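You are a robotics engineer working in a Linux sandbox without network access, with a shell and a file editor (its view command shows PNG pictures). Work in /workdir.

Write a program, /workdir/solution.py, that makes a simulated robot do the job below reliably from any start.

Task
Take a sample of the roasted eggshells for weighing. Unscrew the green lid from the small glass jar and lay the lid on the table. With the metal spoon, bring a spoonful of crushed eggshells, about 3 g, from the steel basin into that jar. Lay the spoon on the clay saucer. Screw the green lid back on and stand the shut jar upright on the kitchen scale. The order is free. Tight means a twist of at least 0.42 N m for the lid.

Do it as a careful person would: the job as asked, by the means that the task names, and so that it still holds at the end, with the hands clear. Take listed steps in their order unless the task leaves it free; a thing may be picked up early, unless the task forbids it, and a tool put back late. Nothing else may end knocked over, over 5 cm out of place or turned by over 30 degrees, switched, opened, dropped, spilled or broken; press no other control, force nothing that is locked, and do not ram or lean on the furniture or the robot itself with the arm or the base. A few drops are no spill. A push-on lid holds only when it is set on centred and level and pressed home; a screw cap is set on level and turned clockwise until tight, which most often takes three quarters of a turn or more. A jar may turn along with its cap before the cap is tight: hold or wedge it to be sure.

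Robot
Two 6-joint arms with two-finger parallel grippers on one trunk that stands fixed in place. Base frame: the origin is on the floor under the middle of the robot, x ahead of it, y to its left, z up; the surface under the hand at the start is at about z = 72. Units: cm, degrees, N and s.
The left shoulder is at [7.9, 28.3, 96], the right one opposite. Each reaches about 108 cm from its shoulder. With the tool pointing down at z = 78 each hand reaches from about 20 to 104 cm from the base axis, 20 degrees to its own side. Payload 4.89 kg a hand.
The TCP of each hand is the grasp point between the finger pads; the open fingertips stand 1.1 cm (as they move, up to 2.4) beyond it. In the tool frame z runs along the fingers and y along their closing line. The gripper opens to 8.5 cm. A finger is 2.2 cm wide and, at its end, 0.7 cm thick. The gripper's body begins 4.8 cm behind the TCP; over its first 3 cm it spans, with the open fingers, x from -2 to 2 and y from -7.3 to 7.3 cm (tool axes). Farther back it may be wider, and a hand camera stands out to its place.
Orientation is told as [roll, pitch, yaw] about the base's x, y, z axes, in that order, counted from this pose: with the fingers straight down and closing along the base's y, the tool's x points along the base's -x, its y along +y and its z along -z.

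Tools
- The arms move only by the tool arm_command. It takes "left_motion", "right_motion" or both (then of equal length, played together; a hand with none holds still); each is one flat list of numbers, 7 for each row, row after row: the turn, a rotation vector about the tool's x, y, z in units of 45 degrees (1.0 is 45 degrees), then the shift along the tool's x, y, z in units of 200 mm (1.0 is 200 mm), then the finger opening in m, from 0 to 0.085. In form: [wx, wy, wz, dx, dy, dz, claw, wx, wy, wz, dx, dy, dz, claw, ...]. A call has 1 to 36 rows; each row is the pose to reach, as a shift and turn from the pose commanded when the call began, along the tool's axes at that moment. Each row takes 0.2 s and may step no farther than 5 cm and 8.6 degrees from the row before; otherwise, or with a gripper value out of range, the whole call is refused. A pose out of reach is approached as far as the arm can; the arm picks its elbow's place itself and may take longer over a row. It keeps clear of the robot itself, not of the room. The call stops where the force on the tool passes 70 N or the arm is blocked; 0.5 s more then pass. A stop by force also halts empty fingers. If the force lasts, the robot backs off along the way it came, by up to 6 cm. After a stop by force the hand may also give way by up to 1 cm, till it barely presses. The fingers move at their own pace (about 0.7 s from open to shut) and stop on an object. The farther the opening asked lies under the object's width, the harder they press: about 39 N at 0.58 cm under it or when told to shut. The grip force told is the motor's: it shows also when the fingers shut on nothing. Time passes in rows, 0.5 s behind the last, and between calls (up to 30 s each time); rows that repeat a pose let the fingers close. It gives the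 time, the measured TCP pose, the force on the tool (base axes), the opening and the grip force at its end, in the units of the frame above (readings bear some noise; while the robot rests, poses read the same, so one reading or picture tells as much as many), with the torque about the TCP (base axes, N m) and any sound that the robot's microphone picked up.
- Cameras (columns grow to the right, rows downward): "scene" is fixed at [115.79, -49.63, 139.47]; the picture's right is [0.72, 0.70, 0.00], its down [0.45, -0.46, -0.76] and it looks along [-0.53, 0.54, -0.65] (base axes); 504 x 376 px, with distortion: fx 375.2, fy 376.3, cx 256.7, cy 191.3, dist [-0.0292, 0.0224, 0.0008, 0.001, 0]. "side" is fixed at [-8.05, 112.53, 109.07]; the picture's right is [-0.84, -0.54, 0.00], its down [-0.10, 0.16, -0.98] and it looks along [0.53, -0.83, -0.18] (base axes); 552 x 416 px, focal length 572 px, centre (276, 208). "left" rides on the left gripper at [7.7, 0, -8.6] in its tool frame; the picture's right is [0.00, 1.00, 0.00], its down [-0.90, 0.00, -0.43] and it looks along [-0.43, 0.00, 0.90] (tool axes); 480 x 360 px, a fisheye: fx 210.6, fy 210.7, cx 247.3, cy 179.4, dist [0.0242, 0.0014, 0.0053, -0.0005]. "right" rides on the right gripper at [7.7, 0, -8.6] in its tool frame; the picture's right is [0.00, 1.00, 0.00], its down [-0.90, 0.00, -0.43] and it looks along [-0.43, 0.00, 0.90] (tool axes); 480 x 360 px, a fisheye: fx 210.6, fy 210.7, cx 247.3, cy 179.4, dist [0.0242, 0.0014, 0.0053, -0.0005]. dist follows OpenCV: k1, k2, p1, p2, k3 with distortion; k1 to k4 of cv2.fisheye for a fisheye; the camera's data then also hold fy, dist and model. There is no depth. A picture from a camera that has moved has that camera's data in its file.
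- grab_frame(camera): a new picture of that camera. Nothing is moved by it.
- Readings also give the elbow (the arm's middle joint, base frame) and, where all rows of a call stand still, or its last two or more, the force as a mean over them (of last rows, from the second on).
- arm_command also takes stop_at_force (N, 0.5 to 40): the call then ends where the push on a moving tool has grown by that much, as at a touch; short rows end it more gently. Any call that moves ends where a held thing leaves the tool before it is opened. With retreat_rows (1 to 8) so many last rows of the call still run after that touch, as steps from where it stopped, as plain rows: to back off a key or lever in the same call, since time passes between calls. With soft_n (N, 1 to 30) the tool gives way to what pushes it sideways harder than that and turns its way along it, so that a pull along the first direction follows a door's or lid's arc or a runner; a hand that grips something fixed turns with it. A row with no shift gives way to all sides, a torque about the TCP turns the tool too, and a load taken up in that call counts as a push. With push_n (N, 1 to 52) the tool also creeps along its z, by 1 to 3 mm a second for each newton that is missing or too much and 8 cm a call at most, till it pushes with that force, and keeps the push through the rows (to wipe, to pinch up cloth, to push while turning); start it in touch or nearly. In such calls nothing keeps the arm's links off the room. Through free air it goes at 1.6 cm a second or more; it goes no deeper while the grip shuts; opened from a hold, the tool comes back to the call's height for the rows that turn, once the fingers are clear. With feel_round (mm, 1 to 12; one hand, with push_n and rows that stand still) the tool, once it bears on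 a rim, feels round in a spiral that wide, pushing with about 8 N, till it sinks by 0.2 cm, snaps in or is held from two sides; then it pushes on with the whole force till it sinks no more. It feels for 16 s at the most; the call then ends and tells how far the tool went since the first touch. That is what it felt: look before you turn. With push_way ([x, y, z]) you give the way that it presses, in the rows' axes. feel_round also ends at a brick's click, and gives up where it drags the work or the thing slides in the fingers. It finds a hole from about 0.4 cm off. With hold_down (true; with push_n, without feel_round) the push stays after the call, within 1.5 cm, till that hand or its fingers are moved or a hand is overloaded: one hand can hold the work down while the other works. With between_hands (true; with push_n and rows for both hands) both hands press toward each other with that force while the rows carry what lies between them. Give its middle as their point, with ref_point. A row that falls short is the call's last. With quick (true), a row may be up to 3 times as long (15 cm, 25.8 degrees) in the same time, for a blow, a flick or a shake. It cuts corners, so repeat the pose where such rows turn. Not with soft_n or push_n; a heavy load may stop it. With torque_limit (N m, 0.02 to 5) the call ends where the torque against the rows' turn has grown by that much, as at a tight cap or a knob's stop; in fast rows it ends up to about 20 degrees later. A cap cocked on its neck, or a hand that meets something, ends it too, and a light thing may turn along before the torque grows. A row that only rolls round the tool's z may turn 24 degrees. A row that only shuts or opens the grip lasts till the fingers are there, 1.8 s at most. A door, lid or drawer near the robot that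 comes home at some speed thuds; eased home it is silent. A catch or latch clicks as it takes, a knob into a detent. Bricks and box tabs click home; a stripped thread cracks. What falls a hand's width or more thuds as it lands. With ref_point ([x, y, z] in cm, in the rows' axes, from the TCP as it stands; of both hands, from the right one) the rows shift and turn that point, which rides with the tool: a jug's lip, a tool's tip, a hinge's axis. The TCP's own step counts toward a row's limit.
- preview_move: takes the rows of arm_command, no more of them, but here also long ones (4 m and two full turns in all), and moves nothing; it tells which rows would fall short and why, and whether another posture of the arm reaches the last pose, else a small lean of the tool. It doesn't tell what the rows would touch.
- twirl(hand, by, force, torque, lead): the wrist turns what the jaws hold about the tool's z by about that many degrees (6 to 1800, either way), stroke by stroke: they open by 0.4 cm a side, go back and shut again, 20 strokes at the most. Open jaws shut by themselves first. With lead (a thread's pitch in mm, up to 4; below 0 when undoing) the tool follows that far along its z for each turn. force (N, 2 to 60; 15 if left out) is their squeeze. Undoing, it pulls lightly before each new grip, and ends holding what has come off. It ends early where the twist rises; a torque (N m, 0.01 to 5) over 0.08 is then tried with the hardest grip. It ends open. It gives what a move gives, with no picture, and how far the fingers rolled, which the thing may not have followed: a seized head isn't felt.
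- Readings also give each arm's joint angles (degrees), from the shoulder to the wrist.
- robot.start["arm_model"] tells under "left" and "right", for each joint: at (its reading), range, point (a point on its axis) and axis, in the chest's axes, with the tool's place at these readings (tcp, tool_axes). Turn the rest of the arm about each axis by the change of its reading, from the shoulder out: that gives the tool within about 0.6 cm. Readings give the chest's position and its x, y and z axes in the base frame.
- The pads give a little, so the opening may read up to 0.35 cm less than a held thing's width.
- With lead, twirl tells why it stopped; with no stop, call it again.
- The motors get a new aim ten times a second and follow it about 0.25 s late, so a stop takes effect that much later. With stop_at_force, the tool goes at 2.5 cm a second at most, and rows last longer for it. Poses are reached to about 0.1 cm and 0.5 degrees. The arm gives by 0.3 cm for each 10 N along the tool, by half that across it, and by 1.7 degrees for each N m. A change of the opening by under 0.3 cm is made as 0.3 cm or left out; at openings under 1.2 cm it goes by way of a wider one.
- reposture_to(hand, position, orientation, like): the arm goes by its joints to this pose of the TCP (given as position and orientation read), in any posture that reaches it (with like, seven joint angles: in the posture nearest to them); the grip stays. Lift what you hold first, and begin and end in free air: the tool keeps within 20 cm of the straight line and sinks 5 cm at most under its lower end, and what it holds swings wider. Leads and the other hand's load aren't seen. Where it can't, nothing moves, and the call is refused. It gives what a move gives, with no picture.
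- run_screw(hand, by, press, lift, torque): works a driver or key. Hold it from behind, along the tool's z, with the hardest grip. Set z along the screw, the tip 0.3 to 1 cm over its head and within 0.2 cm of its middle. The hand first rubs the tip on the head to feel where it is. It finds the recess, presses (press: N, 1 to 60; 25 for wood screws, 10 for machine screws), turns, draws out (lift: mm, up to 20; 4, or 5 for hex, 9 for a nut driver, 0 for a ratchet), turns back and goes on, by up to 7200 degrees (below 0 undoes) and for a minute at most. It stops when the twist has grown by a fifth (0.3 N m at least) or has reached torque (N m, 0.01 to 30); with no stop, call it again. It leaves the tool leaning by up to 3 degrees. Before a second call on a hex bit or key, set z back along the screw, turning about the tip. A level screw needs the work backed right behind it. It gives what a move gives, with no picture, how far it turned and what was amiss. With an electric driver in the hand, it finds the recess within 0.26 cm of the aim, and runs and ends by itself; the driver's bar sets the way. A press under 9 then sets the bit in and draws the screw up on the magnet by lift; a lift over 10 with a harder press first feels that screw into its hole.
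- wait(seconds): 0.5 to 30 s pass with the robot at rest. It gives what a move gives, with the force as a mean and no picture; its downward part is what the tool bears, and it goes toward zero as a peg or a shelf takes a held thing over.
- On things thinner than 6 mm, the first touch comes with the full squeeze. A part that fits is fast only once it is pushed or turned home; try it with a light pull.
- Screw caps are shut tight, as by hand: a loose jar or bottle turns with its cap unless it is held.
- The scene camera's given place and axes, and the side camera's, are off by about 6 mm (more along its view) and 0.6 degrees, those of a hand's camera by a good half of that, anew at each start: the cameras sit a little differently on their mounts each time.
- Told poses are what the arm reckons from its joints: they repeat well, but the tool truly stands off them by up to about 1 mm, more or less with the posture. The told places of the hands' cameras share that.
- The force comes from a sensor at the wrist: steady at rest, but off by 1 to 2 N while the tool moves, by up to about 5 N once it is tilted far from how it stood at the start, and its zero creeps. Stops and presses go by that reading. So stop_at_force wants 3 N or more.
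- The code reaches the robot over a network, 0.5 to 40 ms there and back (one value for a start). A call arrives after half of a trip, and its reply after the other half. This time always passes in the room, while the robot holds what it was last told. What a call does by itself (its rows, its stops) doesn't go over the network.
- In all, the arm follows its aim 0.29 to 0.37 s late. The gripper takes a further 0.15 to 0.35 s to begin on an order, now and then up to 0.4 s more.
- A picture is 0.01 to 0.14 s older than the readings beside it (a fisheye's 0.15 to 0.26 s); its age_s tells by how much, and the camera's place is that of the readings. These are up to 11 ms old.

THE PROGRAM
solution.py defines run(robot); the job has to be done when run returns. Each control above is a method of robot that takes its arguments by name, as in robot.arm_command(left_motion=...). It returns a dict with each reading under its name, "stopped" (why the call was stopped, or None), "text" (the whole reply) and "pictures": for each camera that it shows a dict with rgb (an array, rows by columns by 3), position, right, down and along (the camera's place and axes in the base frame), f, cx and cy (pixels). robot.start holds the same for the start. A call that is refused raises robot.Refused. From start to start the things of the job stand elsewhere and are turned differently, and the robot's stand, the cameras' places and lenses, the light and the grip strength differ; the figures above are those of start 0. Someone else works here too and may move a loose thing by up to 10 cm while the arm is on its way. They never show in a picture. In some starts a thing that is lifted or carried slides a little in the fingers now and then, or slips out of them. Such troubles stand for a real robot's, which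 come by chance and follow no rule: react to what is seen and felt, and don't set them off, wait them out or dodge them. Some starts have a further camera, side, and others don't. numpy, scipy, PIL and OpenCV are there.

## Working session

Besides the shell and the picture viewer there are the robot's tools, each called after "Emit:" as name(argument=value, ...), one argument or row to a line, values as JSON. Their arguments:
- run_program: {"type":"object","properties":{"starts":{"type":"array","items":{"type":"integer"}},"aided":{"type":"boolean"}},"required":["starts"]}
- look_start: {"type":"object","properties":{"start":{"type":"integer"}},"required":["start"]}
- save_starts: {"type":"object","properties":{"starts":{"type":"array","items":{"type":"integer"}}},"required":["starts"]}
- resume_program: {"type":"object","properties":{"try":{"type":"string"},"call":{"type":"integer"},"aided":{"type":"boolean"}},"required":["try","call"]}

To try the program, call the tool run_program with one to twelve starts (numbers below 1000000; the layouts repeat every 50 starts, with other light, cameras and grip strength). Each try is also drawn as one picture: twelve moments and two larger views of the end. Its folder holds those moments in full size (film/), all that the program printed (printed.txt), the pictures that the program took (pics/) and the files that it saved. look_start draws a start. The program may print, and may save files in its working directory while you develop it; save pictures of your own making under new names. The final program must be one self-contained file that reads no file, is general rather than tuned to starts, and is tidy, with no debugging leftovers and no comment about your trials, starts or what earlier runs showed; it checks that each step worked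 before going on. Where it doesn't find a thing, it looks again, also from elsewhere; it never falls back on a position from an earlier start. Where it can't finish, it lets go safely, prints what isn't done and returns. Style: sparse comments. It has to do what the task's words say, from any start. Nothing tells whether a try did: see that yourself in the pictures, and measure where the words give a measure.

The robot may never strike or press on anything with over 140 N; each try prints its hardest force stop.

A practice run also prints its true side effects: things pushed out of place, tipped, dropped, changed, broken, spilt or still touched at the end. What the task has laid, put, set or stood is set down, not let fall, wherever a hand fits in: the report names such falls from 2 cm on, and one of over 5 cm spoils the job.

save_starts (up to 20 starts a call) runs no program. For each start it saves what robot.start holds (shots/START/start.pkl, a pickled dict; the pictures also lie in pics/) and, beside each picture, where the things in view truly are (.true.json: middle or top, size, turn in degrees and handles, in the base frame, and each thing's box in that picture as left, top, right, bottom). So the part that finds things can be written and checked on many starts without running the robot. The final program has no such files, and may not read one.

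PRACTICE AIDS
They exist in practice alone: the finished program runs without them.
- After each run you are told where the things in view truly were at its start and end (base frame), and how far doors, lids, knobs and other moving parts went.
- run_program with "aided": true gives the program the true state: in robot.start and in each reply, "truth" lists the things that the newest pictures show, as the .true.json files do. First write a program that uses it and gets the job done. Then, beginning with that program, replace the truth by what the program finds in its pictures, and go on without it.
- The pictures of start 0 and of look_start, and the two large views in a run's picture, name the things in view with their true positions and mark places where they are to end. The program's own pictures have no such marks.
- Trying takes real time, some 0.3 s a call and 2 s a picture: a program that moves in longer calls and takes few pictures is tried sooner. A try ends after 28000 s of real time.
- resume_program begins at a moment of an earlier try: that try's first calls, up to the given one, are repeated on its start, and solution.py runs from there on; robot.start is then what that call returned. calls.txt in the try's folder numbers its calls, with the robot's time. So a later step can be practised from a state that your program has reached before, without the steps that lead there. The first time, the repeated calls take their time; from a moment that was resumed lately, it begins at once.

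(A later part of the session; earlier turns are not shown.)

Emit:
run_program(
  starts=[0,6,10,23,29,30,32,33,35,39,66,57],
  aided=false,
)

```text
start 0: the program ran to its end; ended at 509 s after 360 calls; force stops 0; side effects: none; picture: runs/017_start0/film.png
truly, at the start (base frame, cm): sample jar middle [60.9, 4.6, 77.4], turned 162.0 degrees; spoon middle [49.4, 27.2, 72.9], turned -86.0 degrees; steel basin middle [80.0, 30.0, 77.3], turned -90.0 degrees; plant saucer middle [46.5, -21.2, 73.4], turned -135.0 degrees; kitchen scale pan top [73.3, -26.5, 73.8], turned -88.0 degrees; white bottle cap middle [83.1, 59.3, 109.9], turned -46.0 degrees; funnel middle [92.1, 33.6, 84.3], turned -115.0 degrees; big vinegar bottle middle [83.1, 59.3, 91.3], turned -46.0 degrees; kitchen scale tare button middle [63.1, -32.3, 73.9], slid to -0.0 (shut 0.0, open 0.2); kitchen scale middle [71.5, -26.5, 72.9], turned -88.0 degrees; blue canister cap middle [80.8, 7.6, 90.7], turned -87.0 degrees; lid middle [60.9, 4.6, 82.4], turned 162.0 degrees; hand scoop middle [71.5, -43.5, 74.1], turned -4.0 degrees; plastic canister middle [81.2, 0.0, 81.9], turned -87.0 degrees; lid middle [96.5, -30.0, 88.4], turned -105.0 degrees
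truly, at the end (base frame, cm): sample jar middle [73.1, -26.5, 79.2], turned 164.0 degrees; spoon middle [43.3, -20.5, 74.7], turned -14.0 degrees; steel basin middle [80.0, 30.0, 77.3], turned -90.0 degrees; plant saucer middle [46.5, -21.2, 73.4], turned -135.0 degrees; kitchen scale pan top [73.3, -26.5, 73.8], turned -88.0 degrees; lid middle [73.1, -26.5, 84.2], turned -57.0 degrees; kitchen scale tare button middle [63.1, -32.3, 73.9], slid to -0.0 (shut 0.0, open 0.2); kitchen scale middle [71.5, -26.5, 72.9], turned -88.0 degrees; hand scoop middle [71.5, -43.5, 74.1], turned -4.0 degrees; plastic canister middle [81.2, 0.0, 81.9], turned -87.0 degrees; lid middle [96.5, -30.0, 88.4], turned -105.0 degrees; blue canister cap middle [80.8, 7.6, 90.7], turned -87.0 degrees; small batch jar middle [96.5, -30.0, 80.4], turned -105.0 degrees; measuring jug middle [70.0, -60.0, 79.2], turned -110.0 degrees; wooden spoon middle [95.0, -42.0, 72.8], turned 0.0 degrees
truly, parts that move: kitchen scale tare button slides from 0 (shut) to 2 (open) mm: -0 at the start, -0 to -0 on the way, -0 at the end
Trying to make room beside the basin: the left arm stopped: stopped in row 9 (left hand): the held thing left the tool; the commanded pose is now the measured one.
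Done.

start 6: the program ran to its end; ended at 421 s after 302 calls; force stops 0; side effects: none; picture: runs/017_start6/film.png
truly, at the start (base frame, cm): sample jar middle [44.3, 11.5, 77.4], turned -41.0 degrees; spoon middle [44.6, 46.4, 72.9], turned 163.0 degrees; steel basin middle [80.0, 30.0, 77.3], turned -90.0 degrees; plant saucer middle [39.2, -9.7, 73.4], turned -174.0 degrees; kitchen scale pan top [73.3, -26.5, 73.8], turned -88.0 degrees; kitchen scale middle [71.5, -26.5, 72.9], turned -88.0 degrees; plastic canister middle [81.2, 0.0, 81.9], turned -87.0 degrees; kitchen scale tare button middle [63.1, -32.3, 73.9], slid to -0.0 (shut 0.0, open 0.2); lid middle [96.5, -30.0, 88.4], turned -105.0 degrees; blue canister cap middle [80.8, 7.6, 90.7], turned -87.0 degrees; lid middle [44.3, 11.5, 82.4], turned -41.0 degrees; small batch jar middle [96.5, -30.0, 80.4], turned -105.0 degrees; hand scoop middle [71.5, -43.5, 74.1], turned -4.0 degrees; big vinegar bottle middle [83.1, 59.3, 91.3], turned -46.0 degrees; white bottle cap middle [83.1, 59.3, 109.9], turned -46.0 degrees; wooden spoon middle [95.0, -42.0, 72.8], turned 0.0 degrees
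truly, at the end (base frame, cm): sample jar middle [73.6, -26.2, 79.2], turned -41.0 degrees; spoon middle [36.1, -9.0, 74.6], turned -12.0 degrees; steel basin middle [80.0, 30.0, 77.3], turned -90.0 degrees; plant saucer middle [39.2, -9.7, 73.4], turned -174.0 degrees; kitchen scale pan top [73.3, -26.5, 73.8], turned -88.0 degrees; lid middle [73.6, -26.2, 84.2], turned 102.0 degrees; kitchen scale tare button middle [63.1, -32.3, 73.9], slid to -0.0 (shut 0.0, open 0.2); kitchen scale middle [71.5, -26.5, 72.9], turned -88.0 degrees; hand scoop middle [71.5, -43.5, 74.1], turned -4.0 degrees; plastic canister middle [81.2, 0.0, 81.9], turned -87.0 degrees; lid middle [96.5, -30.0, 88.4], turned -105.0 degrees; blue canister cap middle [80.8, 7.6, 90.7], turned -87.0 degrees; small batch jar middle [96.5, -30.0, 80.4], turned -105.0 degrees; measuring jug middle [70.0, -60.0, 79.2], turned -110.0 degrees; wooden spoon middle [95.0, -42.0, 72.8], turned 0.0 degrees
truly, parts that move: kitchen scale tare button slides from 0 (shut) to 2 (open) mm: -0 at the start, -0 to -0 on the way, -0 at the end
Trying to stand the jar on the scale: the right arm stopped: it fell short.
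Done.

start 10: the program ran to its end; ended at 499 s after 341 calls; force stops 0; side effects: none; picture: runs/017_start10/film.png
truly, at the start (base frame, cm): sample jar middle [49.2, -1.2, 77.4], turned 117.0 degrees; spoon middle [48.3, 19.1, 72.9], turned -57.0 degrees; steel basin middle [80.0, 30.0, 77.3], turned -90.0 degrees; plant saucer middle [45.9, -37.8, 73.4], turned -4.0 degrees; kitchen scale pan top [73.3, -26.5, 73.8], turned -88.0 degrees; lid middle [49.2, -1.2, 82.4], turned 117.0 degrees; kitchen scale tare button middle [63.1, -32.3, 73.9], slid to -0.0 (shut 0.0, open 0.2); blue canister cap middle [80.8, 7.6, 90.7], turned -87.0 degrees; kitchen scale middle [71.5, -26.5, 72.9], turned -88.0 degrees; hand scoop middle [71.5, -43.5, 74.1], turned -4.0 degrees; lid middle [96.5, -30.0, 88.4], turned -105.0 degrees; plastic canister middle [81.2, 0.0, 81.9], turned -87.0 degrees; measuring jug middle [70.0, -60.0, 79.2], turned -110.0 degrees; small batch jar middle [96.5, -30.0, 80.4], turned -105.0 degrees; wooden spoon middle [95.0, -42.0, 72.8], turned 0.0 degrees; funnel middle [92.1, 33.6, 84.3], turned -115.0 degrees
truly, at the end (base frame, cm): sample jar middle [73.3, -25.9, 79.2], turned 118.0 degrees; spoon middle [42.8, -36.9, 74.6], turned -19.0 degrees; steel basin middle [80.0, 30.0, 77.3], turned -90.0 degrees; plant saucer middle [45.9, -37.8, 73.4], turned -4.0 degrees; kitchen scale pan top [73.3, -26.5, 73.8], turned -88.0 degrees; lid middle [73.3, -25.9, 84.2], turned -103.0 degrees; kitchen scale tare button middle [63.1, -32.3, 73.9], slid to -0.0 (shut 0.0, open 0.2); kitchen scale middle [71.5, -26.5, 72.9], turned -88.0 degrees; hand scoop middle [71.5, -43.5, 74.1], turned -4.0 degrees; plastic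 canister middle [81.2, 0.0, 81.9], turned -87.0 degrees; lid middle [96.5, -30.0, 88.4], turned -105.0 degrees; blue canister cap middle [80.8, 7.6, 90.7], turned -87.0 degrees; small batch jar middle [96.5, -30.0, 80.4], turned -105.0 degrees; measuring jug middle [70.0, -60.0, 79.2], turned -110.0 degrees; wooden spoon middle [95.0, -42.0, 72.8], turned 0.0 degrees
truly, parts that move: kitchen scale tare button slides from 0 (shut) to 2 (open) mm: -0 at the start, -0 to -0 on the way, -0 at the end
Done.

start 23: the program ran to its end; ended at 397 s after 284 calls; force stops 0; side effects: none; picture: runs/017_start23/film.png
truly, at the start (base frame, cm): sample jar middle [57.8, 11.2, 77.4], turned 112.0 degrees; spoon middle [47.9, 52.7, 72.9], turned -158.0 degrees; steel basin middle [85.0, 35.0, 77.3], turned -90.0 degrees; plant saucer middle [48.7, -14.5, 73.4], turned 125.0 degrees; kitchen scale pan top [78.3, -21.5, 73.8], turned -88.0 degrees; lid middle [57.8, 11.2, 82.4], turned 112.0 degrees; blue canister cap middle [85.8, 12.6, 90.7], turned -87.0 degrees; funnel middle [97.1, 38.6, 84.3], turned -115.0 degrees; white bottle cap middle [88.1, 64.3, 109.9], turned -46.0 degrees; big vinegar bottle middle [88.1, 64.3, 91.3], turned -46.0 degrees; kitchen scale tare button middle [68.1, -27.3, 73.9], slid to -0.0 (shut 0.0, open 0.2); kitchen scale middle [76.5, -21.5, 72.9], turned -88.0 degrees; plastic canister middle [86.2, 5.0, 81.9], turned -87.0 degrees
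truly, at the end (base frame, cm): sample jar middle [78.1, -21.0, 79.2], turned 111.0 degrees; spoon middle [45.3, -14.1, 74.6], turned -8.0 degrees; steel basin middle [85.0, 35.0, 77.3], turned -90.0 degrees; plant saucer middle [48.7, -14.5, 73.4], turned 125.0 degrees; kitchen scale pan top [78.3, -21.5, 73.8], turned -88.0 degrees; lid middle [78.1, -21.0, 84.2], turned -105.0 degrees; kitchen scale tare button middle [68.1, -27.3, 73.9], slid to -0.0 (shut 0.0, open 0.2); kitchen scale middle [76.5, -21.5, 72.9], turned -88.0 degrees; hand scoop middle [76.5, -38.5, 74.1], turned -4.0 degrees; plastic canister middle [86.2, 5.0, 81.9], turned -87.0 degrees; lid middle [101.5, -25.0, 88.4], turned -105.0 degrees; small batch jar middle [101.5, -25.0, 80.4], turned -105.0 degrees; measuring jug middle [75.0, -55.0, 79.2], turned -110.0 degrees; blue canister cap middle [85.8, 12.6, 90.7], turned -87.0 degrees; wooden spoon middle [100.0, -37.0, 72.8], turned 0.0 degrees
truly, parts that move: kitchen scale tare button slides from 0 (shut) to 2 (open) mm: -0 at the start, -0 to -0 on the way, -0 at the end
Done.

start 29: the program ran to its end; ended at 538 s after 364 calls; force stops 0; side effects: none; picture: runs/017_start29/film.png
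truly, at the start (base frame, cm): sample jar middle [63.9, 0.2, 77.4], turned 95.0 degrees; spoon middle [49.3, 31.2, 72.9], turned -162.0 degrees; steel basin middle [80.0, 30.0, 77.3], turned -90.0 degrees; plant saucer middle [47.8, -21.5, 73.4], turned -53.0 degrees; kitchen scale pan top [73.3, -26.5, 73.8], turned -88.0 degrees; kitchen scale tare button middle [63.1, -32.3, 73.9], slid to -0.0 (shut 0.0, open 0.2); kitchen scale middle [71.5, -26.5, 72.9], turned -88.0 degrees; blue canister cap middle [80.8, 7.6, 90.7], turned -87.0 degrees; hand scoop middle [71.5, -43.5, 74.1], turned -4.0 degrees; lid middle [63.9, 0.2, 82.4], turned 95.0 degrees; lid middle [96.5, -30.0, 88.4], turned -105.0 degrees; measuring jug middle [70.0, -60.0, 79.2], turned -110.0 degrees; funnel middle [92.1, 33.6, 84.3], turned -115.0 degrees; plastic canister middle [81.2, 0.0, 81.9], turned -87.0 degrees; small batch jar middle [96.5, -30.0, 80.4], turned -105.0 degrees; wooden spoon middle [95.0, -42.0, 72.8], turned 0.0 degrees
truly, at the end (base frame, cm): sample jar middle [73.5, -26.2, 79.2], turned 98.0 degrees; spoon middle [44.8, -20.8, 74.6], turned -12.0 degrees; steel basin middle [80.0, 30.0, 77.3], turned -90.0 degrees; plant saucer middle [47.8, -21.5, 73.4], turned -53.0 degrees; kitchen scale pan top [73.3, -26.5, 73.8], turned -88.0 degrees; lid middle [73.5, -26.2, 84.2], turned -124.0 degrees; kitchen scale tare button middle [63.1, -32.3, 73.9], slid to -0.0 (shut 0.0, open 0.2); kitchen scale middle [71.5, -26.5, 72.9], turned -88.0 degrees; hand scoop middle [71.5, -43.5, 74.1], turned -4.0 degrees; plastic canister middle [81.2, 0.0, 81.9], turned -87.0 degrees; lid middle [96.5, -30.0, 88.4], turned -105.0 degrees; blue canister cap middle [80.8,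 7.6, 90.7], turned -87.0 degrees; small batch jar middle [96.5, -30.0, 80.4], turned -105.0 degrees; measuring jug middle [70.0, -60.0, 79.2], turned -110.0 degrees; wooden spoon middle [95.0, -42.0, 72.8], turned 0.0 degrees
truly, parts that move: kitchen scale tare button slides from 0 (shut) to 2 (open) mm: -0 at the start, -0 to -0 on the way, -0 at the end
Done.

start 30: the program ran to its end; ended at 470 s after 324 calls; force stops 0; side effects: none; picture: runs/017_start30/film.png
truly, at the start (base frame, cm): sample jar middle [41.1, -2.2, 77.4], turned 151.0 degrees; spoon middle [37.7, 19.8, 72.9], turned -88.0 degrees; steel basin middle [80.0, 25.0, 77.3], turned -90.0 degrees; plant saucer middle [37.6, -26.7, 73.4], turned 170.0 degrees; kitchen scale pan top [73.3, -31.5, 73.8], turned -88.0 degrees; lid middle [41.1, -2.2, 82.4], turned 151.0 degrees; kitchen scale tare button middle [63.1, -37.3, 73.9], slid to -0.0 (shut 0.0, open 0.2); blue canister cap middle [80.8, 2.6, 90.7], turned -87.0 degrees; kitchen scale middle [71.5, -31.5, 72.9], turned -88.0 degrees; hand scoop middle [71.5, -48.5, 74.1], turned -4.0 degrees; plastic canister middle [81.2, -5.0, 81.9], turned -87.0 degrees; lid middle [96.5, -35.0, 88.4], turned -105.0 degrees; funnel middle [92.1, 28.6, 84.3], turned -115.0 degrees
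truly, at the end (base frame, cm): sample jar middle [73.0, -31.4, 79.2], turned 151.0 degrees; spoon middle [34.2, -25.6, 74.6], turned -20.0 degrees; steel basin middle [80.0, 25.0, 77.3], turned -90.0 degrees; plant saucer middle [37.6, -26.7, 73.4], turned 170.0 degrees; kitchen scale pan top [73.3, -31.5, 73.8], turned -88.0 degrees; lid middle [73.0, -31.4, 84.2], turned -68.0 degrees; kitchen scale tare button middle [63.1, -37.3, 73.9], slid to -0.0 (shut 0.0, open 0.2); kitchen scale middle [71.5, -31.5, 72.9], turned -88.0 degrees; hand scoop middle [71.5, -48.5, 74.1], turned -4.0 degrees; plastic canister middle [81.2, -5.0, 81.9], turned -87.0 degrees; lid middle [96.5, -35.0, 88.4], turned -105.0 degrees; small batch jar middle [96.5, -35.0, 80.4], turned -105.0 degrees; measuring jug middle [70.0, -65.0, 79.2], turned -110.0 degrees; blue canister cap middle [80.8, 2.6, 90.7], turned -87.0 degrees; wooden spoon middle [95.0, -47.0, 72.8], turned 0.0 degrees; funnel middle [91.6, 28.5, 83.7], turned -104.0 degrees
truly, parts that move: kitchen scale tare button slides from 0 (shut) to 2 (open) mm: -0 at the start, -0 to -0 on the way, -0 at the end
Done.

start 32: the program ran to its end; ended at 418 s after 295 calls; force stops 0; side effects: none; picture: runs/017_start32/film.png
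truly, at the start (base frame, cm): sample jar middle [43.1, 9.9, 77.4], turned -104.0 degrees; spoon middle [42.3, 46.9, 72.9], turned -77.0 degrees; steel basin middle [80.0, 35.0, 77.3], turned -90.0 degrees; plant saucer middle [45.6, -19.1, 73.4], turned 112.0 degrees; kitchen scale pan top [73.3, -21.5, 73.8], turned -88.0 degrees; big vinegar bottle middle [83.1, 64.3, 91.3], turned -46.0 degrees; blue canister cap middle [80.8, 12.6, 90.7], turned -87.0 degrees; plastic canister middle [81.2, 5.0, 81.9], turned -87.0 degrees; kitchen scale tare button middle [63.1, -27.3, 73.9], slid to -0.0 (shut 0.0, open 0.2); kitchen scale middle [71.5, -21.5, 72.9], turned -88.0 degrees; lid middle [43.1, 9.9, 82.4], turned -104.0 degrees; funnel middle [92.1, 38.6, 84.3], turned -115.0 degrees; lid middle [96.5, -25.0, 88.4], turned -105.0 degrees; hand scoop middle [71.5, -38.5, 74.1], turned -4.0 degrees
truly, at the end (base frame, cm): sample jar middle [73.2, -21.3, 79.2], turned -99.0 degrees; spoon middle [42.2, -18.2, 74.6], turned -12.0 degrees; steel basin middle [80.0, 35.0, 77.3], turned -90.0 degrees; plant saucer middle [45.6, -19.1, 73.4], turned 112.0 degrees; kitchen scale pan top [73.3, -21.5, 73.8], turned -88.0 degrees; lid middle [73.2, -21.3, 84.2], turned 45.0 degrees; kitchen scale tare button middle [63.1, -27.3, 73.9], slid to -0.0 (shut 0.0, open 0.2); kitchen scale middle [71.5, -21.5, 72.9], turned -88.0 degrees; hand scoop middle [71.5, -38.5, 74.1], turned -4.0 degrees; plastic canister middle [81.2, 5.0, 81.9], turned -87.0 degrees; lid middle [96.5, -25.0, 88.4], turned -105.0 degrees; blue canister cap middle [80.8, 12.6, 90.7], turned -87.0 degrees; small batch jar middle [96.5, -25.0, 80.4], turned -105.0 degrees; measuring jug middle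 [70.0, -55.0, 79.2], turned -110.0 degrees; wooden spoon middle [95.0, -37.0, 72.8], turned 0.0 degrees
truly, parts that move: kitchen scale tare button slides from 0 (shut) to 2 (open) mm: -0 at the start, -0 to -0 on the way, -0 at the end
Trying to stand the jar on the scale: the right arm stopped: it fell short.
Done.

start 33: the program ran to its end; ended at 456 s after 317 calls; force stops 0; side effects: none; picture: runs/017_start33/film.png
truly, at the start (base frame, cm): sample jar middle [60.4, -2.1, 77.4], turned 6.0 degrees; spoon middle [42.7, 39.7, 72.9], turned -117.0 degrees; steel basin middle [80.0, 30.0, 77.3], turned -90.0 degrees; plant saucer middle [40.4, -34.8, 73.4], turned -1.0 degrees; kitchen scale pan top [73.3, -26.5, 73.8], turned -88.0 degrees; lid middle [60.4, -2.1, 82.4], turned 6.0 degrees; kitchen scale tare button middle [63.1, -32.3, 73.9], slid to -0.0 (shut 0.0, open 0.2); blue canister cap middle [80.8, 7.6, 90.7], turned -87.0 degrees; kitchen scale middle [71.5, -26.5, 72.9], turned -88.0 degrees; plastic canister middle [81.2, 0.0, 81.9], turned -87.0 degrees; hand scoop middle [71.5, -43.5, 74.1], turned -4.0 degrees; funnel middle [92.1, 33.6, 84.3], turned -115.0 degrees
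truly, at the end (base frame, cm): sample jar middle [73.0, -26.3, 79.2], turned 7.0 degrees; spoon middle [38.0, -32.8, 74.7], turned -33.0 degrees; steel basin middle [80.0, 30.0, 77.3], turned -90.0 degrees; plant saucer middle [40.4, -34.8, 73.4], turned -1.0 degrees; kitchen scale pan top [73.3, -26.5, 73.8], turned -88.0 degrees; lid middle [73.0, -26.3, 84.2], turned 147.0 degrees; kitchen scale tare button middle [63.1, -32.3, 73.9], slid to -0.0 (shut 0.0, open 0.2); kitchen scale middle [71.5, -26.5, 72.9], turned -88.0 degrees; hand scoop middle [71.5, -43.5, 74.1], turned -4.0 degrees; plastic canister middle [81.2, 0.0, 81.9], turned -87.0 degrees; lid middle [96.5, -30.0, 88.4], turned -105.0 degrees; blue canister cap middle [80.8, 7.6, 90.7], turned -87.0 degrees; small batch jar middle [96.5, -30.0, 80.4], turned -105.0 degrees; measuring jug middle [70.0, -60.0, 79.2], turned -110.0 degrees; wooden spoon middle [95.0, -42.0, 72.8], turned 0.0 degrees
truly, parts that move: kitchen scale tare button slides from 0 (shut) to 2 (open) mm: -0 at the start, -0 to -0 on the way, -0 at the end
Done.

start 35: the program ran to its end; ended at 248 s after 190 calls; force stops 0; side effects: none; picture: runs/017_start35/film.png
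truly, at the start (base frame, cm): sample jar middle [55.8, 13.6, 77.4], turned 93.0 degrees; spoon middle [50.1, 36.5, 72.9], turned 74.0 degrees; steel basin middle [85.0, 30.0, 77.3], turned -90.0 degrees; plant saucer middle [49.7, -36.3, 73.4], turned 60.0 degrees; kitchen scale pan top [78.3, -26.5, 73.8], turned -88.0 degrees; kitchen scale tare button middle [68.1, -32.3, 73.9], slid to -0.0 (shut 0.0, open 0.2); kitchen scale middle [76.5, -26.5, 72.9], turned -88.0 degrees; lid middle [55.8, 13.6, 82.4], turned 93.0 degrees; hand scoop middle [76.5, -43.5, 74.1], turned -4.0 degrees; plastic canister middle [86.2, 0.0, 81.9], turned -87.0 degrees; lid middle [101.5, -30.0, 88.4], turned -105.0 degrees; blue canister cap middle [85.8, 7.6, 90.7], turned -87.0 degrees; small batch jar middle [101.5, -30.0, 80.4], turned -105.0 degrees; measuring jug middle [75.0, -60.0, 79.2], turned -110.0 degrees; white bottle cap middle [88.1, 59.3, 109.9], turned -46.0 degrees; funnel middle [97.1, 33.6, 84.3], turned -115.0 degrees
truly, at the end (base frame, cm): sample jar middle [64.1, 22.6, 77.4], turned 174.0 degrees; spoon middle [54.7, 42.4, 72.9], turned 74.0 degrees; steel basin middle [85.0, 30.0, 77.3], turned -90.0 degrees; plant saucer middle [49.7, -36.3, 73.4], turned 60.0 degrees; kitchen scale pan top [78.3, -26.5, 73.8], turned -88.0 degrees; kitchen scale tare button middle [68.1, -32.3, 73.9], slid to -0.0 (shut 0.0, open 0.2); kitchen scale middle [76.5, -26.5, 72.9], turned -88.0 degrees; lid middle [64.1, 22.6, 82.7], turned 155.0 degrees; hand scoop middle [76.5, -43.5, 74.1], turned -4.0 degrees; plastic canister middle [86.2, 0.0, 81.9], turned -87.0 degrees; lid middle [101.5, -30.0, 88.4], turned -105.0 degrees; small batch jar middle [101.5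, -30.0, 80.4], turned -105.0 degrees; measuring jug middle [75.0, -60.0, 79.2], turned -110.0 degrees; blue canister cap middle [85.8, 7.6, 90.7], turned -87.0 degrees; wooden spoon middle [100.0, -42.0, 72.8], turned 0.0 degrees
truly, parts that move: kitchen scale tare button slides from 0 (shut) to 2 (open) mm: -0 at the start, -0 to -0 on the way, -0 at the end
Trying to take the lid off: the left arm stopped: it fell short.
Trying to take the lid off: the fingers missed the top of the jar.
Trying to take the lid off: the fingers missed the top of the jar.
Trying to take the lid off: the fingers missed the top of the jar.
Trying to take the lid off: the fingers missed the top of the jar.
Not done: take the lid off; spoon the sample into the jar; screw the lid on; stand the jar on the scale; lay the spoon on the saucer.

start 39: the program ran to its end; ended at 403 s after 288 calls; force stops 0; side effects: none; picture: runs/017_start39/film.png
truly, at the start (base frame, cm): sample jar middle [43.5, 3.1, 77.4], turned 101.0 degrees; spoon middle [38.1, 39.1, 72.9], turned -107.0 degrees; steel basin middle [80.0, 35.0, 77.3], turned -90.0 degrees; plant saucer middle [42.0, -34.4, 73.4], turned 126.0 degrees; kitchen scale pan top [73.3, -21.5, 73.8], turned -88.0 degrees; blue canister cap middle [80.8, 12.6, 90.7], turned -87.0 degrees; kitchen scale tare button middle [63.1, -27.3, 73.9], slid to -0.0 (shut 0.0, open 0.2); kitchen scale middle [71.5, -21.5, 72.9], turned -88.0 degrees; funnel middle [92.1, 38.6, 84.3], turned -115.0 degrees; hand scoop middle [71.5, -38.5, 74.1], turned -4.0 degrees; plastic canister middle [81.2, 5.0, 81.9], turned -87.0 degrees; lid middle [43.5, 3.1, 82.4], turned 101.0 degrees; measuring jug middle [70.0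, -55.0, 79.2], turned -110.0 degrees; lid middle [96.5, -25.0, 88.4], turned -105.0 degrees; big vinegar bottle middle [83.1, 64.3, 91.3], turned -46.0 degrees; small batch jar middle [96.5, -25.0, 80.4], turned -105.0 degrees
truly, at the end (base frame, cm): sample jar middle [73.0, -21.8, 79.2], turned 102.0 degrees; spoon middle [39.0, -33.3, 74.6], turned -18.0 degrees; steel basin middle [80.0, 35.0, 77.3], turned -90.0 degrees; plant saucer middle [42.0, -34.4, 73.4], turned 126.0 degrees; kitchen scale pan top [73.3, -21.5, 73.8], turned -88.0 degrees; lid middle [73.0, -21.8, 84.2], turned -116.0 degrees; kitchen scale tare button middle [63.1, -27.3, 73.9], slid to -0.0 (shut 0.0, open 0.2); kitchen scale middle [71.5, -21.5, 72.9], turned -88.0 degrees; hand scoop middle [71.5, -38.5, 74.1], turned -4.0 degrees; plastic canister middle [81.2, 5.0, 81.9], turned -87.0 degrees; blue canister cap middle [80.8, 12.6, 90.7], turned -87.0 degrees; lid middle [96.5, -25.0, 88.4], turned -105.0 degrees; small batch jar middle [96.5, -25.0, 80.4], turned -105.0 degrees; measuring jug middle [70.0, -55.0, 79.2], turned -110.0 degrees; wooden spoon middle [95.0, -37.0, 72.8], turned 0.0 degrees
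truly, parts that move: kitchen scale tare button slides from 0 (shut) to 2 (open) mm: -0 at the start, -0 to -0 on the way, -0 at the end
Done.

start 66: the program ran to its end; ended at 398 s after 285 calls; force stops 0; side effects: none; picture: runs/017_start66/film.png
truly, at the start (base frame, cm): sample jar middle [52.0, 17.2, 77.4], turned -116.0 degrees; spoon middle [40.7, 51.2, 72.9], turned 84.0 degrees; steel basin middle [85.0, 35.0, 77.3], turned -90.0 degrees; plant saucer middle [53.4, -10.7, 73.4], turned 173.0 degrees; kitchen scale pan top [78.3, -21.5, 73.8], turned -88.0 degrees; kitchen scale tare button middle [68.1, -27.3, 73.9], slid to -0.0 (shut 0.0, open 0.2); lid middle [52.0, 17.2, 82.4], turned -116.0 degrees; kitchen scale middle [76.5, -21.5, 72.9], turned -88.0 degrees; white bottle cap middle [88.1, 64.3, 109.9], turned -46.0 degrees; big vinegar bottle middle [88.1, 64.3, 91.3], turned -46.0 degrees; plastic canister middle [86.2, 5.0, 81.9], turned -87.0 degrees; blue canister cap middle [85.8, 12.6, 90.7], turned -87.0 degrees; hand scoop middle [76.5, -38.5, 74.1], turned -4.0 degrees; funnel middle [97.1, 38.6, 84.3], turned -115.0 degrees
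truly, at the end (base frame, cm): sample jar middle [78.3, -21.3, 79.2], turned -112.0 degrees; spoon middle [49.9, -10.4, 74.6], turned -4.0 degrees; steel basin middle [85.0, 35.0, 77.3], turned -90.0 degrees; plant saucer middle [53.4, -10.7, 73.4], turned 173.0 degrees; kitchen scale pan top [78.3, -21.5, 73.8], turned -88.0 degrees; lid middle [78.3, -21.3, 84.2], turned 24.0 degrees; kitchen scale tare button middle [68.1, -27.3, 73.9], slid to -0.0 (shut 0.0, open 0.2); kitchen scale middle [76.5, -21.5, 72.9], turned -88.0 degrees; hand scoop middle [76.5, -38.5, 74.1], turned -4.0 degrees; plastic canister middle [86.2, 5.0, 81.9], turned -87.0 degrees; lid middle [101.5, -25.0, 88.4], turned -105.0 degrees; small batch jar middle [101.5, -25.0, 80.4], turned -105.0 degrees; measuring jug middle [75.0, -55.0, 79.2], turned -110.0 degrees; blue canister cap middle [85.8, 12.6, 90.7], turned -87.0 degrees; wooden spoon middle [100.0, -37.0, 72.8], turned 0.0 degrees
truly, parts that move: kitchen scale tare button slides from 0 (shut) to 2 (open) mm: -0 at the start, -0 to -0 on the way, -0 at the end
Done.

start 57: the program ran to its end; ended at 1005 s after 660 calls; force stops 0; side effects: none; picture: runs/017_start57/film.png
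truly, at the start (base frame, cm): sample jar middle [54.2, 19.9, 77.4], turned -46.0 degrees; spoon middle [34.6, 12.0, 72.9], turned -81.0 degrees; steel basin middle [80.0, 30.0, 77.3], turned -90.0 degrees; plant saucer middle [47.5, -32.4, 73.4], turned -132.0 degrees; kitchen scale pan top [73.3, -26.5, 73.8], turned -88.0 degrees; lid middle [54.2, 19.9, 82.4], turned -46.0 degrees; blue canister cap middle [80.8, 7.6, 90.7], turned -87.0 degrees; kitchen scale tare button middle [63.1, -32.3, 73.9], slid to -0.0 (shut 0.0, open 0.2); kitchen scale middle [71.5, -26.5, 72.9], turned -88.0 degrees; plastic canister middle [81.2, 0.0, 81.9], turned -87.0 degrees; funnel middle [92.1, 33.6, 84.3], turned -115.0 degrees; hand scoop middle [71.5, -43.5, 74.1], turned -4.0 degrees; big vinegar bottle middle [83.1, 59.3, 91.3], turned -46.0 degrees
truly, at the end (base frame, cm): sample jar middle [72.9, -27.1, 79.2], turned -45.0 degrees; spoon middle [44.5, -31.4, 74.7], turned -13.0 degrees; steel basin middle [80.0, 30.0, 77.3], turned -90.0 degrees; plant saucer middle [47.5, -32.4, 73.4], turned -132.0 degrees; kitchen scale pan top [73.3, -26.5, 73.8], turned -88.0 degrees; lid middle [72.9, -27.1, 84.2], turned 94.0 degrees; kitchen scale tare button middle [63.1, -32.3, 73.9], slid to -0.0 (shut 0.0, open 0.2); kitchen scale middle [71.5, -26.5, 72.9], turned -88.0 degrees; hand scoop middle [71.5, -43.5, 74.1], turned -4.0 degrees; plastic canister middle [81.2, 0.0, 81.9], turned -87.0 degrees; lid middle [96.5, -30.0, 88.4], turned -105.0 degrees; blue canister cap middle [80.8, 7.6, 90.7], turned -87.0 degrees; small batch jar middle [96.5, -30.0, 80.4], turned -105.0 degrees; measuring jug middle [70.0, -60.0, 79.2], turned -110.0 degrees; wooden spoon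 middle [95.0, -42.0, 72.8], turned 0.0 degrees
truly, parts that move: kitchen scale tare button slides from 0 (shut) to 2 (open) mm: -0 at the start, -0 to -0 on the way, -0 at the end
Trying to spoon the sample into the jar: the spoon has turned in the fingers.
Trying to spoon the sample into the jar: the spoon has turned in the fingers.
Trying to spoon the sample into the jar: the left arm stopped: stopped in row 7 (left hand): the held thing left the tool; the commanded pose is now the measured one.
Trying to spoon the sample into the jar: the spoon has turned in the fingers.
Trying to lay the spoon on the saucer: the left arm stopped: stopped in row 1 (left hand): the held thing left the tool; the commanded pose is now the measured one.
Done.
```

```bash
cd /workdir/dev; ./sm 017 45 | cut -c1-700; ./lg 017_start35 36 135 | cut -c1-230 | grep -v " PIC"
```

```text
== 017_start0: [54 make room beside the basin: the left arm stop] s0.0(1.10) s3.9(1.10) s0.0(1.27) s2.9(1.27) s0.0(1.47) s8.6(1.47) JAR=10.0@216 [354 Done.] 
== 017_start10: s0.0(1.10) s4.8(1.10) JAR=6.0@174 s0.0(1.24) s4.4(1.24) s0.0(1.19) s2.1(1.19) JAR=7.0@202 [335 Done.] 
== 017_start23: s0.0(1.10) s8.2(1.10) JAR=9.0@144 [278 Done.] 
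== 017_start29: s0.0(1.10) s3.4(1.10) s0.0(1.29) s3.0(1.29) s0.0(1.49) s3.0(1.49) JAR=3.0@185 s0.0(1.69) s3.5(1.69) JAR=6.0@203 s0.0(1.77) s1.5(1.77) JAR=8.0@221 [358 Done.] 
== 017_start30: s0.0(1.10) s9.4(1.10) s0.0(1.08) s4.5(1.08) JAR=6.0@154 s0.0(1.23) s8.0(1.23) s0.0(1.06) s1.0(1.06) JAR=8.0@182 [318 Done.] 
== 017_start32: s0.0(1.10) s5.6(1.10) JAR=9.0@148 [214 stand the jar on the scale: the right arm sto] [289 Done.] 
== 017_start33: s0.0(1.10) s4.0(1.10) s0.0(1.27) s6.1(1.27) JAR=7.0@158 [311 Done.] 
== 017_start35: [143 take the lid off: the left arm stopped: it fe] [151 take the lid off: the fingers missed the top ] [159 take the lid off: the fingers missed the top ] [167 take the lid off: the fingers missed the top ] [175 take the lid off: the fingers missed the top ] [184 Not done: take the lid off; spoon the sample ] 
== 017_start39: s0.0(1.10) s7.3(1.10) JAR=9.0@144 [282 Done.] 
== 017_start57: s0.0(1.10) s10.3(1.10) s0.0(1.05) s11.6(1.05) s0.0(0.96) s1.8(0.96) s0.0(1.20) s0.0(1.20) s2.5(1.51) JAR=3.0@180 s0.0(1.72) [189 spoon the sample into the jar: the spoon has ] JAR=3.0@207 s0.0(1.72) s2.8(1.72) JAR=6.0@252 s0.0(1.83) s0.0(1.83) s4.0(1.93) s0.0(1.89) s0.0(1.89) s6.6(1.99) s0.0(1.86) s0.0(1.86) s0.0(1.96) s4.9(2.06) s0.0(1.99) s0.3(1.99) s0.2(2.07) [321 spoon the sample into the jar: the spoon has ] JAR=6.0@339 [359 spoon the sample into the jar: the left arm s] JAR=6.0@367 s0.0(2.17) s5.2(2.17) s0.0(2.09) [408 spoon the sample into the jar: the spoon has ] JAR=6.0@426 s1.9(2.09) s3.4(2.09) s1.5(2.07) s3.9(2.07) s0.0(2.03) s0.0(2.03) s2.5(2.13) JAR=8.0@487 [608 
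== 017_start6: s0.0(1.10) s7.4(1.10) JAR=8.0@148 [217 stand the jar on the scale: the right arm sto] [296 Done.] 
== 017_start66: s0.0(1.10) s8.5(1.10) JAR=10.0@144 [279 Done.] 
 FIND lid [55.53 13.45 83.1 ] yaw 0.0 score 0.52 z 82.17 
38 hover_over_lid t 31.8 l [55.5 13.43 87.63] [-0.1 -0.1 -0.2] F [0.5 0.5 0.4] Tz -0.01 w 8.53 0.0
 FIND lid [55.7 13.5 83.1] yaw 0.0 score 0.52 z 83.02 
42 search t 35.3 l [51.95 32.01 98.01] [-0.1 20.2 0.0] F [-0.1 -0.4 -0.2] Tz -0.04 w 8.53 0.0
 FIND spoon [49.22 33.71 72. ] yaw 73.4 score 0.23 z 72.00 
46 search t 39.1 l [66.02 27.98 102.03] [0.0 5.1 0.0] F [-0.9 0.1 -0.3] Tz -0.01 w 8.53 0.1
 FIND spoon [49.12 33.56 72. ] yaw 74.0 score 0.43 z 72.00 
50 take_spoon t 45.1 l [49.11 33.53 88.18] [-0.1 0.2 -106.2] F [-0.2 0.1 0.0] Tz -0.01 w 8.53 0.1
 FIND spoon [49.18 33.92 72. ] yaw 73.8 score 0.31 z 72.00 
54 take_spoon t 47.4 l [49.19 33.9 88.18] [-0.1 0.2 -106.1] F [-0.5 -0.2 0.4] Tz -0.01 w 8.53 0.0
55 take_spoon t 51.9 l [49.13 33.9 78.55] [-0.1 0.2 -106.1] F [0.1 0.5 0.3] Tz 0.01 w 8.53 0.0
 FIND spoon [49.18 33.84 72. ] yaw 74.2 score 0.32 z 72.00 
58 take_spoon t 55.2 l [49.11 33.85 77.08] [-0.2 0.2 -106.0] F [0.3 0.6 0.4] Tz -0.01 w 0.0 30.3
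59 take_spoon t 57.2 l [49.13 33.85 75.53] [-0.2 0.2 -106.0] F [0.0 0.6 1.1] Tz 0.0 w 0.0 30.1 !! [TOUCH]
60 take_spoon t 58.2 l [49.13 33.84 76.03] [-0.2 0.2 -106.0] F [-0.3 0.1 -0.2] Tz -0.02 w 0.0 30.2
61 take_spoon t 59.4 l [49.14 33.84 76.04] [-0.2 0.2 -106.0] F [-0.2 0.2 0.0] Tz -0.02 w 2.4 0.1
62 take_spoon t 61.4 l [49.17 33.86 74.41] [-0.1 0.2 -106.0] F [-0.2 0.5 0.9] Tz -0.01 w 2.4 0.1 !! [TOUCH]
63 take_spoon t 62.3 l [49.15 33.85 74.49] [-0.2 0.2 -106.0] F [0.2 0.8 0.3] Tz -0.01 w 2.4 0.1
64 take_spoon t 63.7 l [49.15 33.85 74.5] [-0.2 0.2 -106.0] F [0.2 0.8 0.2] Tz -0.02 w 1.04 37.6
65 take_spoon t 64.9 l [49.13 33.82 78.53] [-0.2 0.1 -106.0] F [0.3 0.2 -0.4] Tz -0.02 w 1.04 37.9
66 carry_spoon t 66.5 l [53.94 39.69 76.54] [-0.1 0.0 -105.1] F [0.0 -0.1 -0.7] Tz -0.01 w 1.04 38.2
67 lay_spoon t 69.0 l [53.95 39.68 74.51] [-0.1 0.0 -105.1] F [0.0 0.1 1.3] Tz -0.01 w 1.04 37.6 !! [TOUCH]
68 lay_spoon t 70.2 l [53.95 39.68 74.51] [-0.1 0.0 -105.1] F [0.1 0.5 0.6] Tz 0.0 w 2.36 0.0
69 lay_spoon t 71.4 l [53.94 39.69 78.52] [-0.1 0.0 -105.1] F [0.0 0.0 0.4] Tz -0.02 w 2.36 0.1
70 lay_spoon t 72.8 l [53.9 39.69 88.13] [0.0 0.1 -105.1] F [-0.1 0.3 0.1] Tz -0.01 w 8.53 0.1
71 hover_over_lid t 76.6 l [55.64 13.48 87.54] [0.1 0.2 0.0] F [0.1 0.3 0.3] Tz 0.02 w 8.53 0.1
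 FIND lid [55.62 13.53 83.1 ] yaw 0.0 score 0.51 z 83.14 
74 carry_jar t 78.5 l [55.59 13.56 86.09] [0.1 0.2 -0.1] F [-0.4 -0.4 1.6] Tz 0.0 w 8.53 0.1
75 carry_jar t 80.3 l [55.58 13.56 83.18] [0.1 0.1 -0.1] F [-0.6 0.4 0.3] Tz 0.0 w 8.53 0.1
76 carry_jar t 82.4 l [55.58 13.58 83.2] [0.1 0.1 -0.1] F [-0.2 0.6 0.4] Tz 0.0 w 7.16 37.9
77 carry_jar t 84.8 l [62.92 16.67 84.26] [0.1 0.1 -0.1] F [0.4 0.3 -2.0] Tz -0.01 w 7.16 37.2
78 carry_jar t 86.6 l [62.93 16.65 83.23] [0.1 0.1 -0.1] F [0.2 -0.2 -1.4] Tz -0.01 w 7.16 37.4 !! [TOUCH]
79 carry_jar t 87.8 l [62.93 16.65 83.24] [0.1 0.1 -0.1] F [0.3 0.5 0.9] Tz 0.0 w 8.53 0.0
80 hover_over_lid t 88.8 l [62.93 16.67 87.57] [0.1 0.1 -0.1] F [0.1 0.5 -0.5] Tz -0.01 w 8.53 0.0
 FIND lid [63.06 16.62 83.1 ] yaw 0.0 score 0.52 z 83.30 
83 steady_jar t 92.9 l [63.06 16.61 92.16] [0.2 0.0 -89.9] F [-0.1 1.0 -0.1] Tz -0.01 w 8.53 0.0
84 steady_jar t 97.9 r [62.9 4.7 94.11] [0.0 -60.1 90.0] F [1.7 -0.1 -0.5] Tz 0.14 w 8.53 0.1
85 steady_jar t 99.3 r [62.92 11.72 82.12] [-0.3 -60.1 90.5] F [2.0 0.4 0.2] Tz 0.2 w 8.53 0.0
 FIND lid [62.94 16.53 83.1 ] yaw 0.0 score 0.50 z 83.18 
88 steady_jar t 102.9 r [62.97 12.66 77.6] [-0.4 -60.2 90.5] F [2.2 0.8 0.2] Tz 0.2 w 8.53 0.0
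 FIND lid [62.94 16.52 83.1 ] yaw 0.0 score 0.47 z 83.19 
91 steady_jar t 105.4 r [63.01 14.27 77.62] [-0.3 -60.2 90.5] F [1.7 -0.6 -0.7] Tz 0.13 w 8.53 0.1
92 steady_jar t 106.6 r [63.02 14.26 77.62] [-0.4 -60.2 90.5] F [2.5 -0.2 -0.5] Tz 0.13 w 7.92 0.3
93 steady_jar t 107.9 r [63.01 14.26 77.62] [-0.4 -60.2 90.5] F [2.1 0.0 -0.6] Tz 0.17 w 8.53 0.0
94 steady_jar t 109.3 r [62.92 15.64 77.64] [-0.4 -60.2 90.4] F [2.3 0.0 0.0] Tz 0.14 w 8.53 0.0
95 steady_jar t 111.1 r [62.95 15.67 77.66] [-0.4 -60.2 90.5] F [2.0 0.7 3.0] Tz 0.19 w 8.32 37.5
 FIND lid [62.69 16.66 83.1 ] yaw 0.0 score 0.43 z 83.31 
98 hover_over_lid t 113.2 l [62.69 16.64 87.61] [0.2 0.0 -89.8] F [0.0 -0.1 -0.1] Tz -0.01 w 8.53 0.1
 FIND lid [62.66 16.57 83.1 ] yaw 0.0 score 0.42 z 83.30 
101 open_jar t 116.6 l [62.66 16.58 86.07] [0.1 0.0 -135.1] F [0.3 0.5 0.5] Tz 0.0 w 8.53 0.1
102 grip_top t 118.3 l [62.63 16.55 83.22] [0.1 0.0 -135.0] F [0.2 0.2 0.0] Tz 0.0 w 8.53 0.0
104 grip_top t 121.4 l [62.66 16.56 83.28] [0.3 0.1 -135.1] F [2.0 -1.9 2.2] Tz -0.01 w 7.04 37.6
105 open_jar t 124.4 l [62.89 16.6 83.39] [0.5 -0.2 -45.1] F [9.1 -1.5 0.7] Tz -0.08 w 7.04 37.0
106 lift_lid t 125.6 l [62.82 16.62 83.42] [0.4 -0.3 -45.0] F [8.8 0.3 -6.5] Tz -0.04 w 7.04 36.8
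108 lift_lid t 127.5 l [62.84 16.61 83.4] [0.4 -0.2 -45.0] F [7.9 0.9 0.4] Tz -0.03 w 7.04 37.3
109 open_jar t 129.5 l [62.91 16.62 83.39] [0.3 -0.1 -44.9] F [0.1 0.8 0.0] Tz -0.02 w 8.53 0.0
110 grip_top t 131.3 l [62.64 16.56 83.33] [-0.1 -0.2 -135.3] F [0.1 0.1 0.2] Tz -0.01 w 8.53 0.1
111 grip_top t 132.2 l [62.65 16.56 83.33] [0.0 -0.2 -135.1] F [0.2 -0.3 0.1] Tz -0.01 w 8.53 0.0
113 grip_top t 135.2 l [62.66 16.54 83.37] [0.1 -0.1 -135.1] F [0.5 0.5 2.9] Tz -0.02 w 7.16 37.5
114 open_jar t 138.2 l [62.88 16.62 83.49] [0.3 -0.4 -45.2] F [8.7 -0.3 0.7] Tz -0.1 w 7.16 37.4
115 lift_lid t 139.4 l [62.83 16.62 83.5] [0.3 -0.3 -45.1] F [8.4 0.3 -7.6] Tz -0.03 w 7.16 37.5
117 lift_lid t 141.3 l [62.87 16.59 83.47] [0.2 -0.1 -45.1] F [8.0 1.2 0.8] Tz -0.05 w 7.16 38.0
118 open_jar t 143.7 l [62.93 16.59 83.49] [0.2 0.0 -45.1] F [-0.1 0.6 -0.1] Tz -0.01 w 8.53 0.1
119 grip_top t 145.6 l [62.62 16.58 83.42] [0.2 0.0 -135.2] F [-0.3 0.1 0.3] Tz -0.01 w 8.53 0.0
120 grip_top t 146.4 l [62.62 16.58 83.43] [0.2 0.0 -135.0] F [0.1 -0.1 0.4] Tz -0.01 w 8.53 0.0
122 grip_top t 149.4 l [62.64 16.53 83.47] [0.2 0.0 -135.1] F [2.0 -0.7 1.1] Tz -0.01 w 7.04 36.8
123 open_jar t 152.4 l [62.88 16.6 83.59] [0.6 -0.5 -45.1] F [8.7 -1.5 0.7] Tz -0.09 w 7.04 37.6
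124 lift_lid t 153.7 l [62.83 16.6 83.61] [0.5 -0.3 -45.0] F [9.3 -0.5 -7.7] Tz -0.04 w 7.04 37.1
126 lift_lid t 155.5 l [62.85 16.58 83.56] [0.5 -0.1 -45.0] F [8.1 0.4 0.3] Tz -0.04 w 7.04 37.5
127 open_jar t 157.6 l [62.91 16.59 83.57] [0.4 0.0 -45.0] F [0.1 0.0 -0.1] Tz 0.0 w 8.53 0.0
128 grip_top t 159.4 l [62.62 16.58 83.5] [-0.2 -0.1 -135.1] F [0.2 0.2 0.6] Tz 0.0 w 8.53 0.1
129 grip_top t 160.2 l [62.62 16.57 83.51] [-0.1 -0.1 -134.9] F [0.2 0.0 0.4] Tz -0.01 w 8.53 0.2
131 grip_top t 163.0 l [62.65 16.53 83.56] [0.2 -0.1 -134.9] F [1.0 -2.4 1.6] Tz 0.0 w 7.16 37.8
132 open_jar t 166.1 l [62.86 16.56 83.64] [0.3 -0.3 -44.9] F [7.4 0.0 0.4] Tz -0.01 w 7.16 37.6
133 lift_lid t 167.3 l [62.81 16.58 83.88] [0.0 0.0 -44.8] F [7.3 -0.9 -2.4] Tz -0.04 w 7.16 37.3
135 lift_lid t 169.3 l [62.79 16.61 84.27] [0.0 0.0 -44.8] F [6.8 -0.9 -3.1] Tz -0.02 w 7.16 37.7
```

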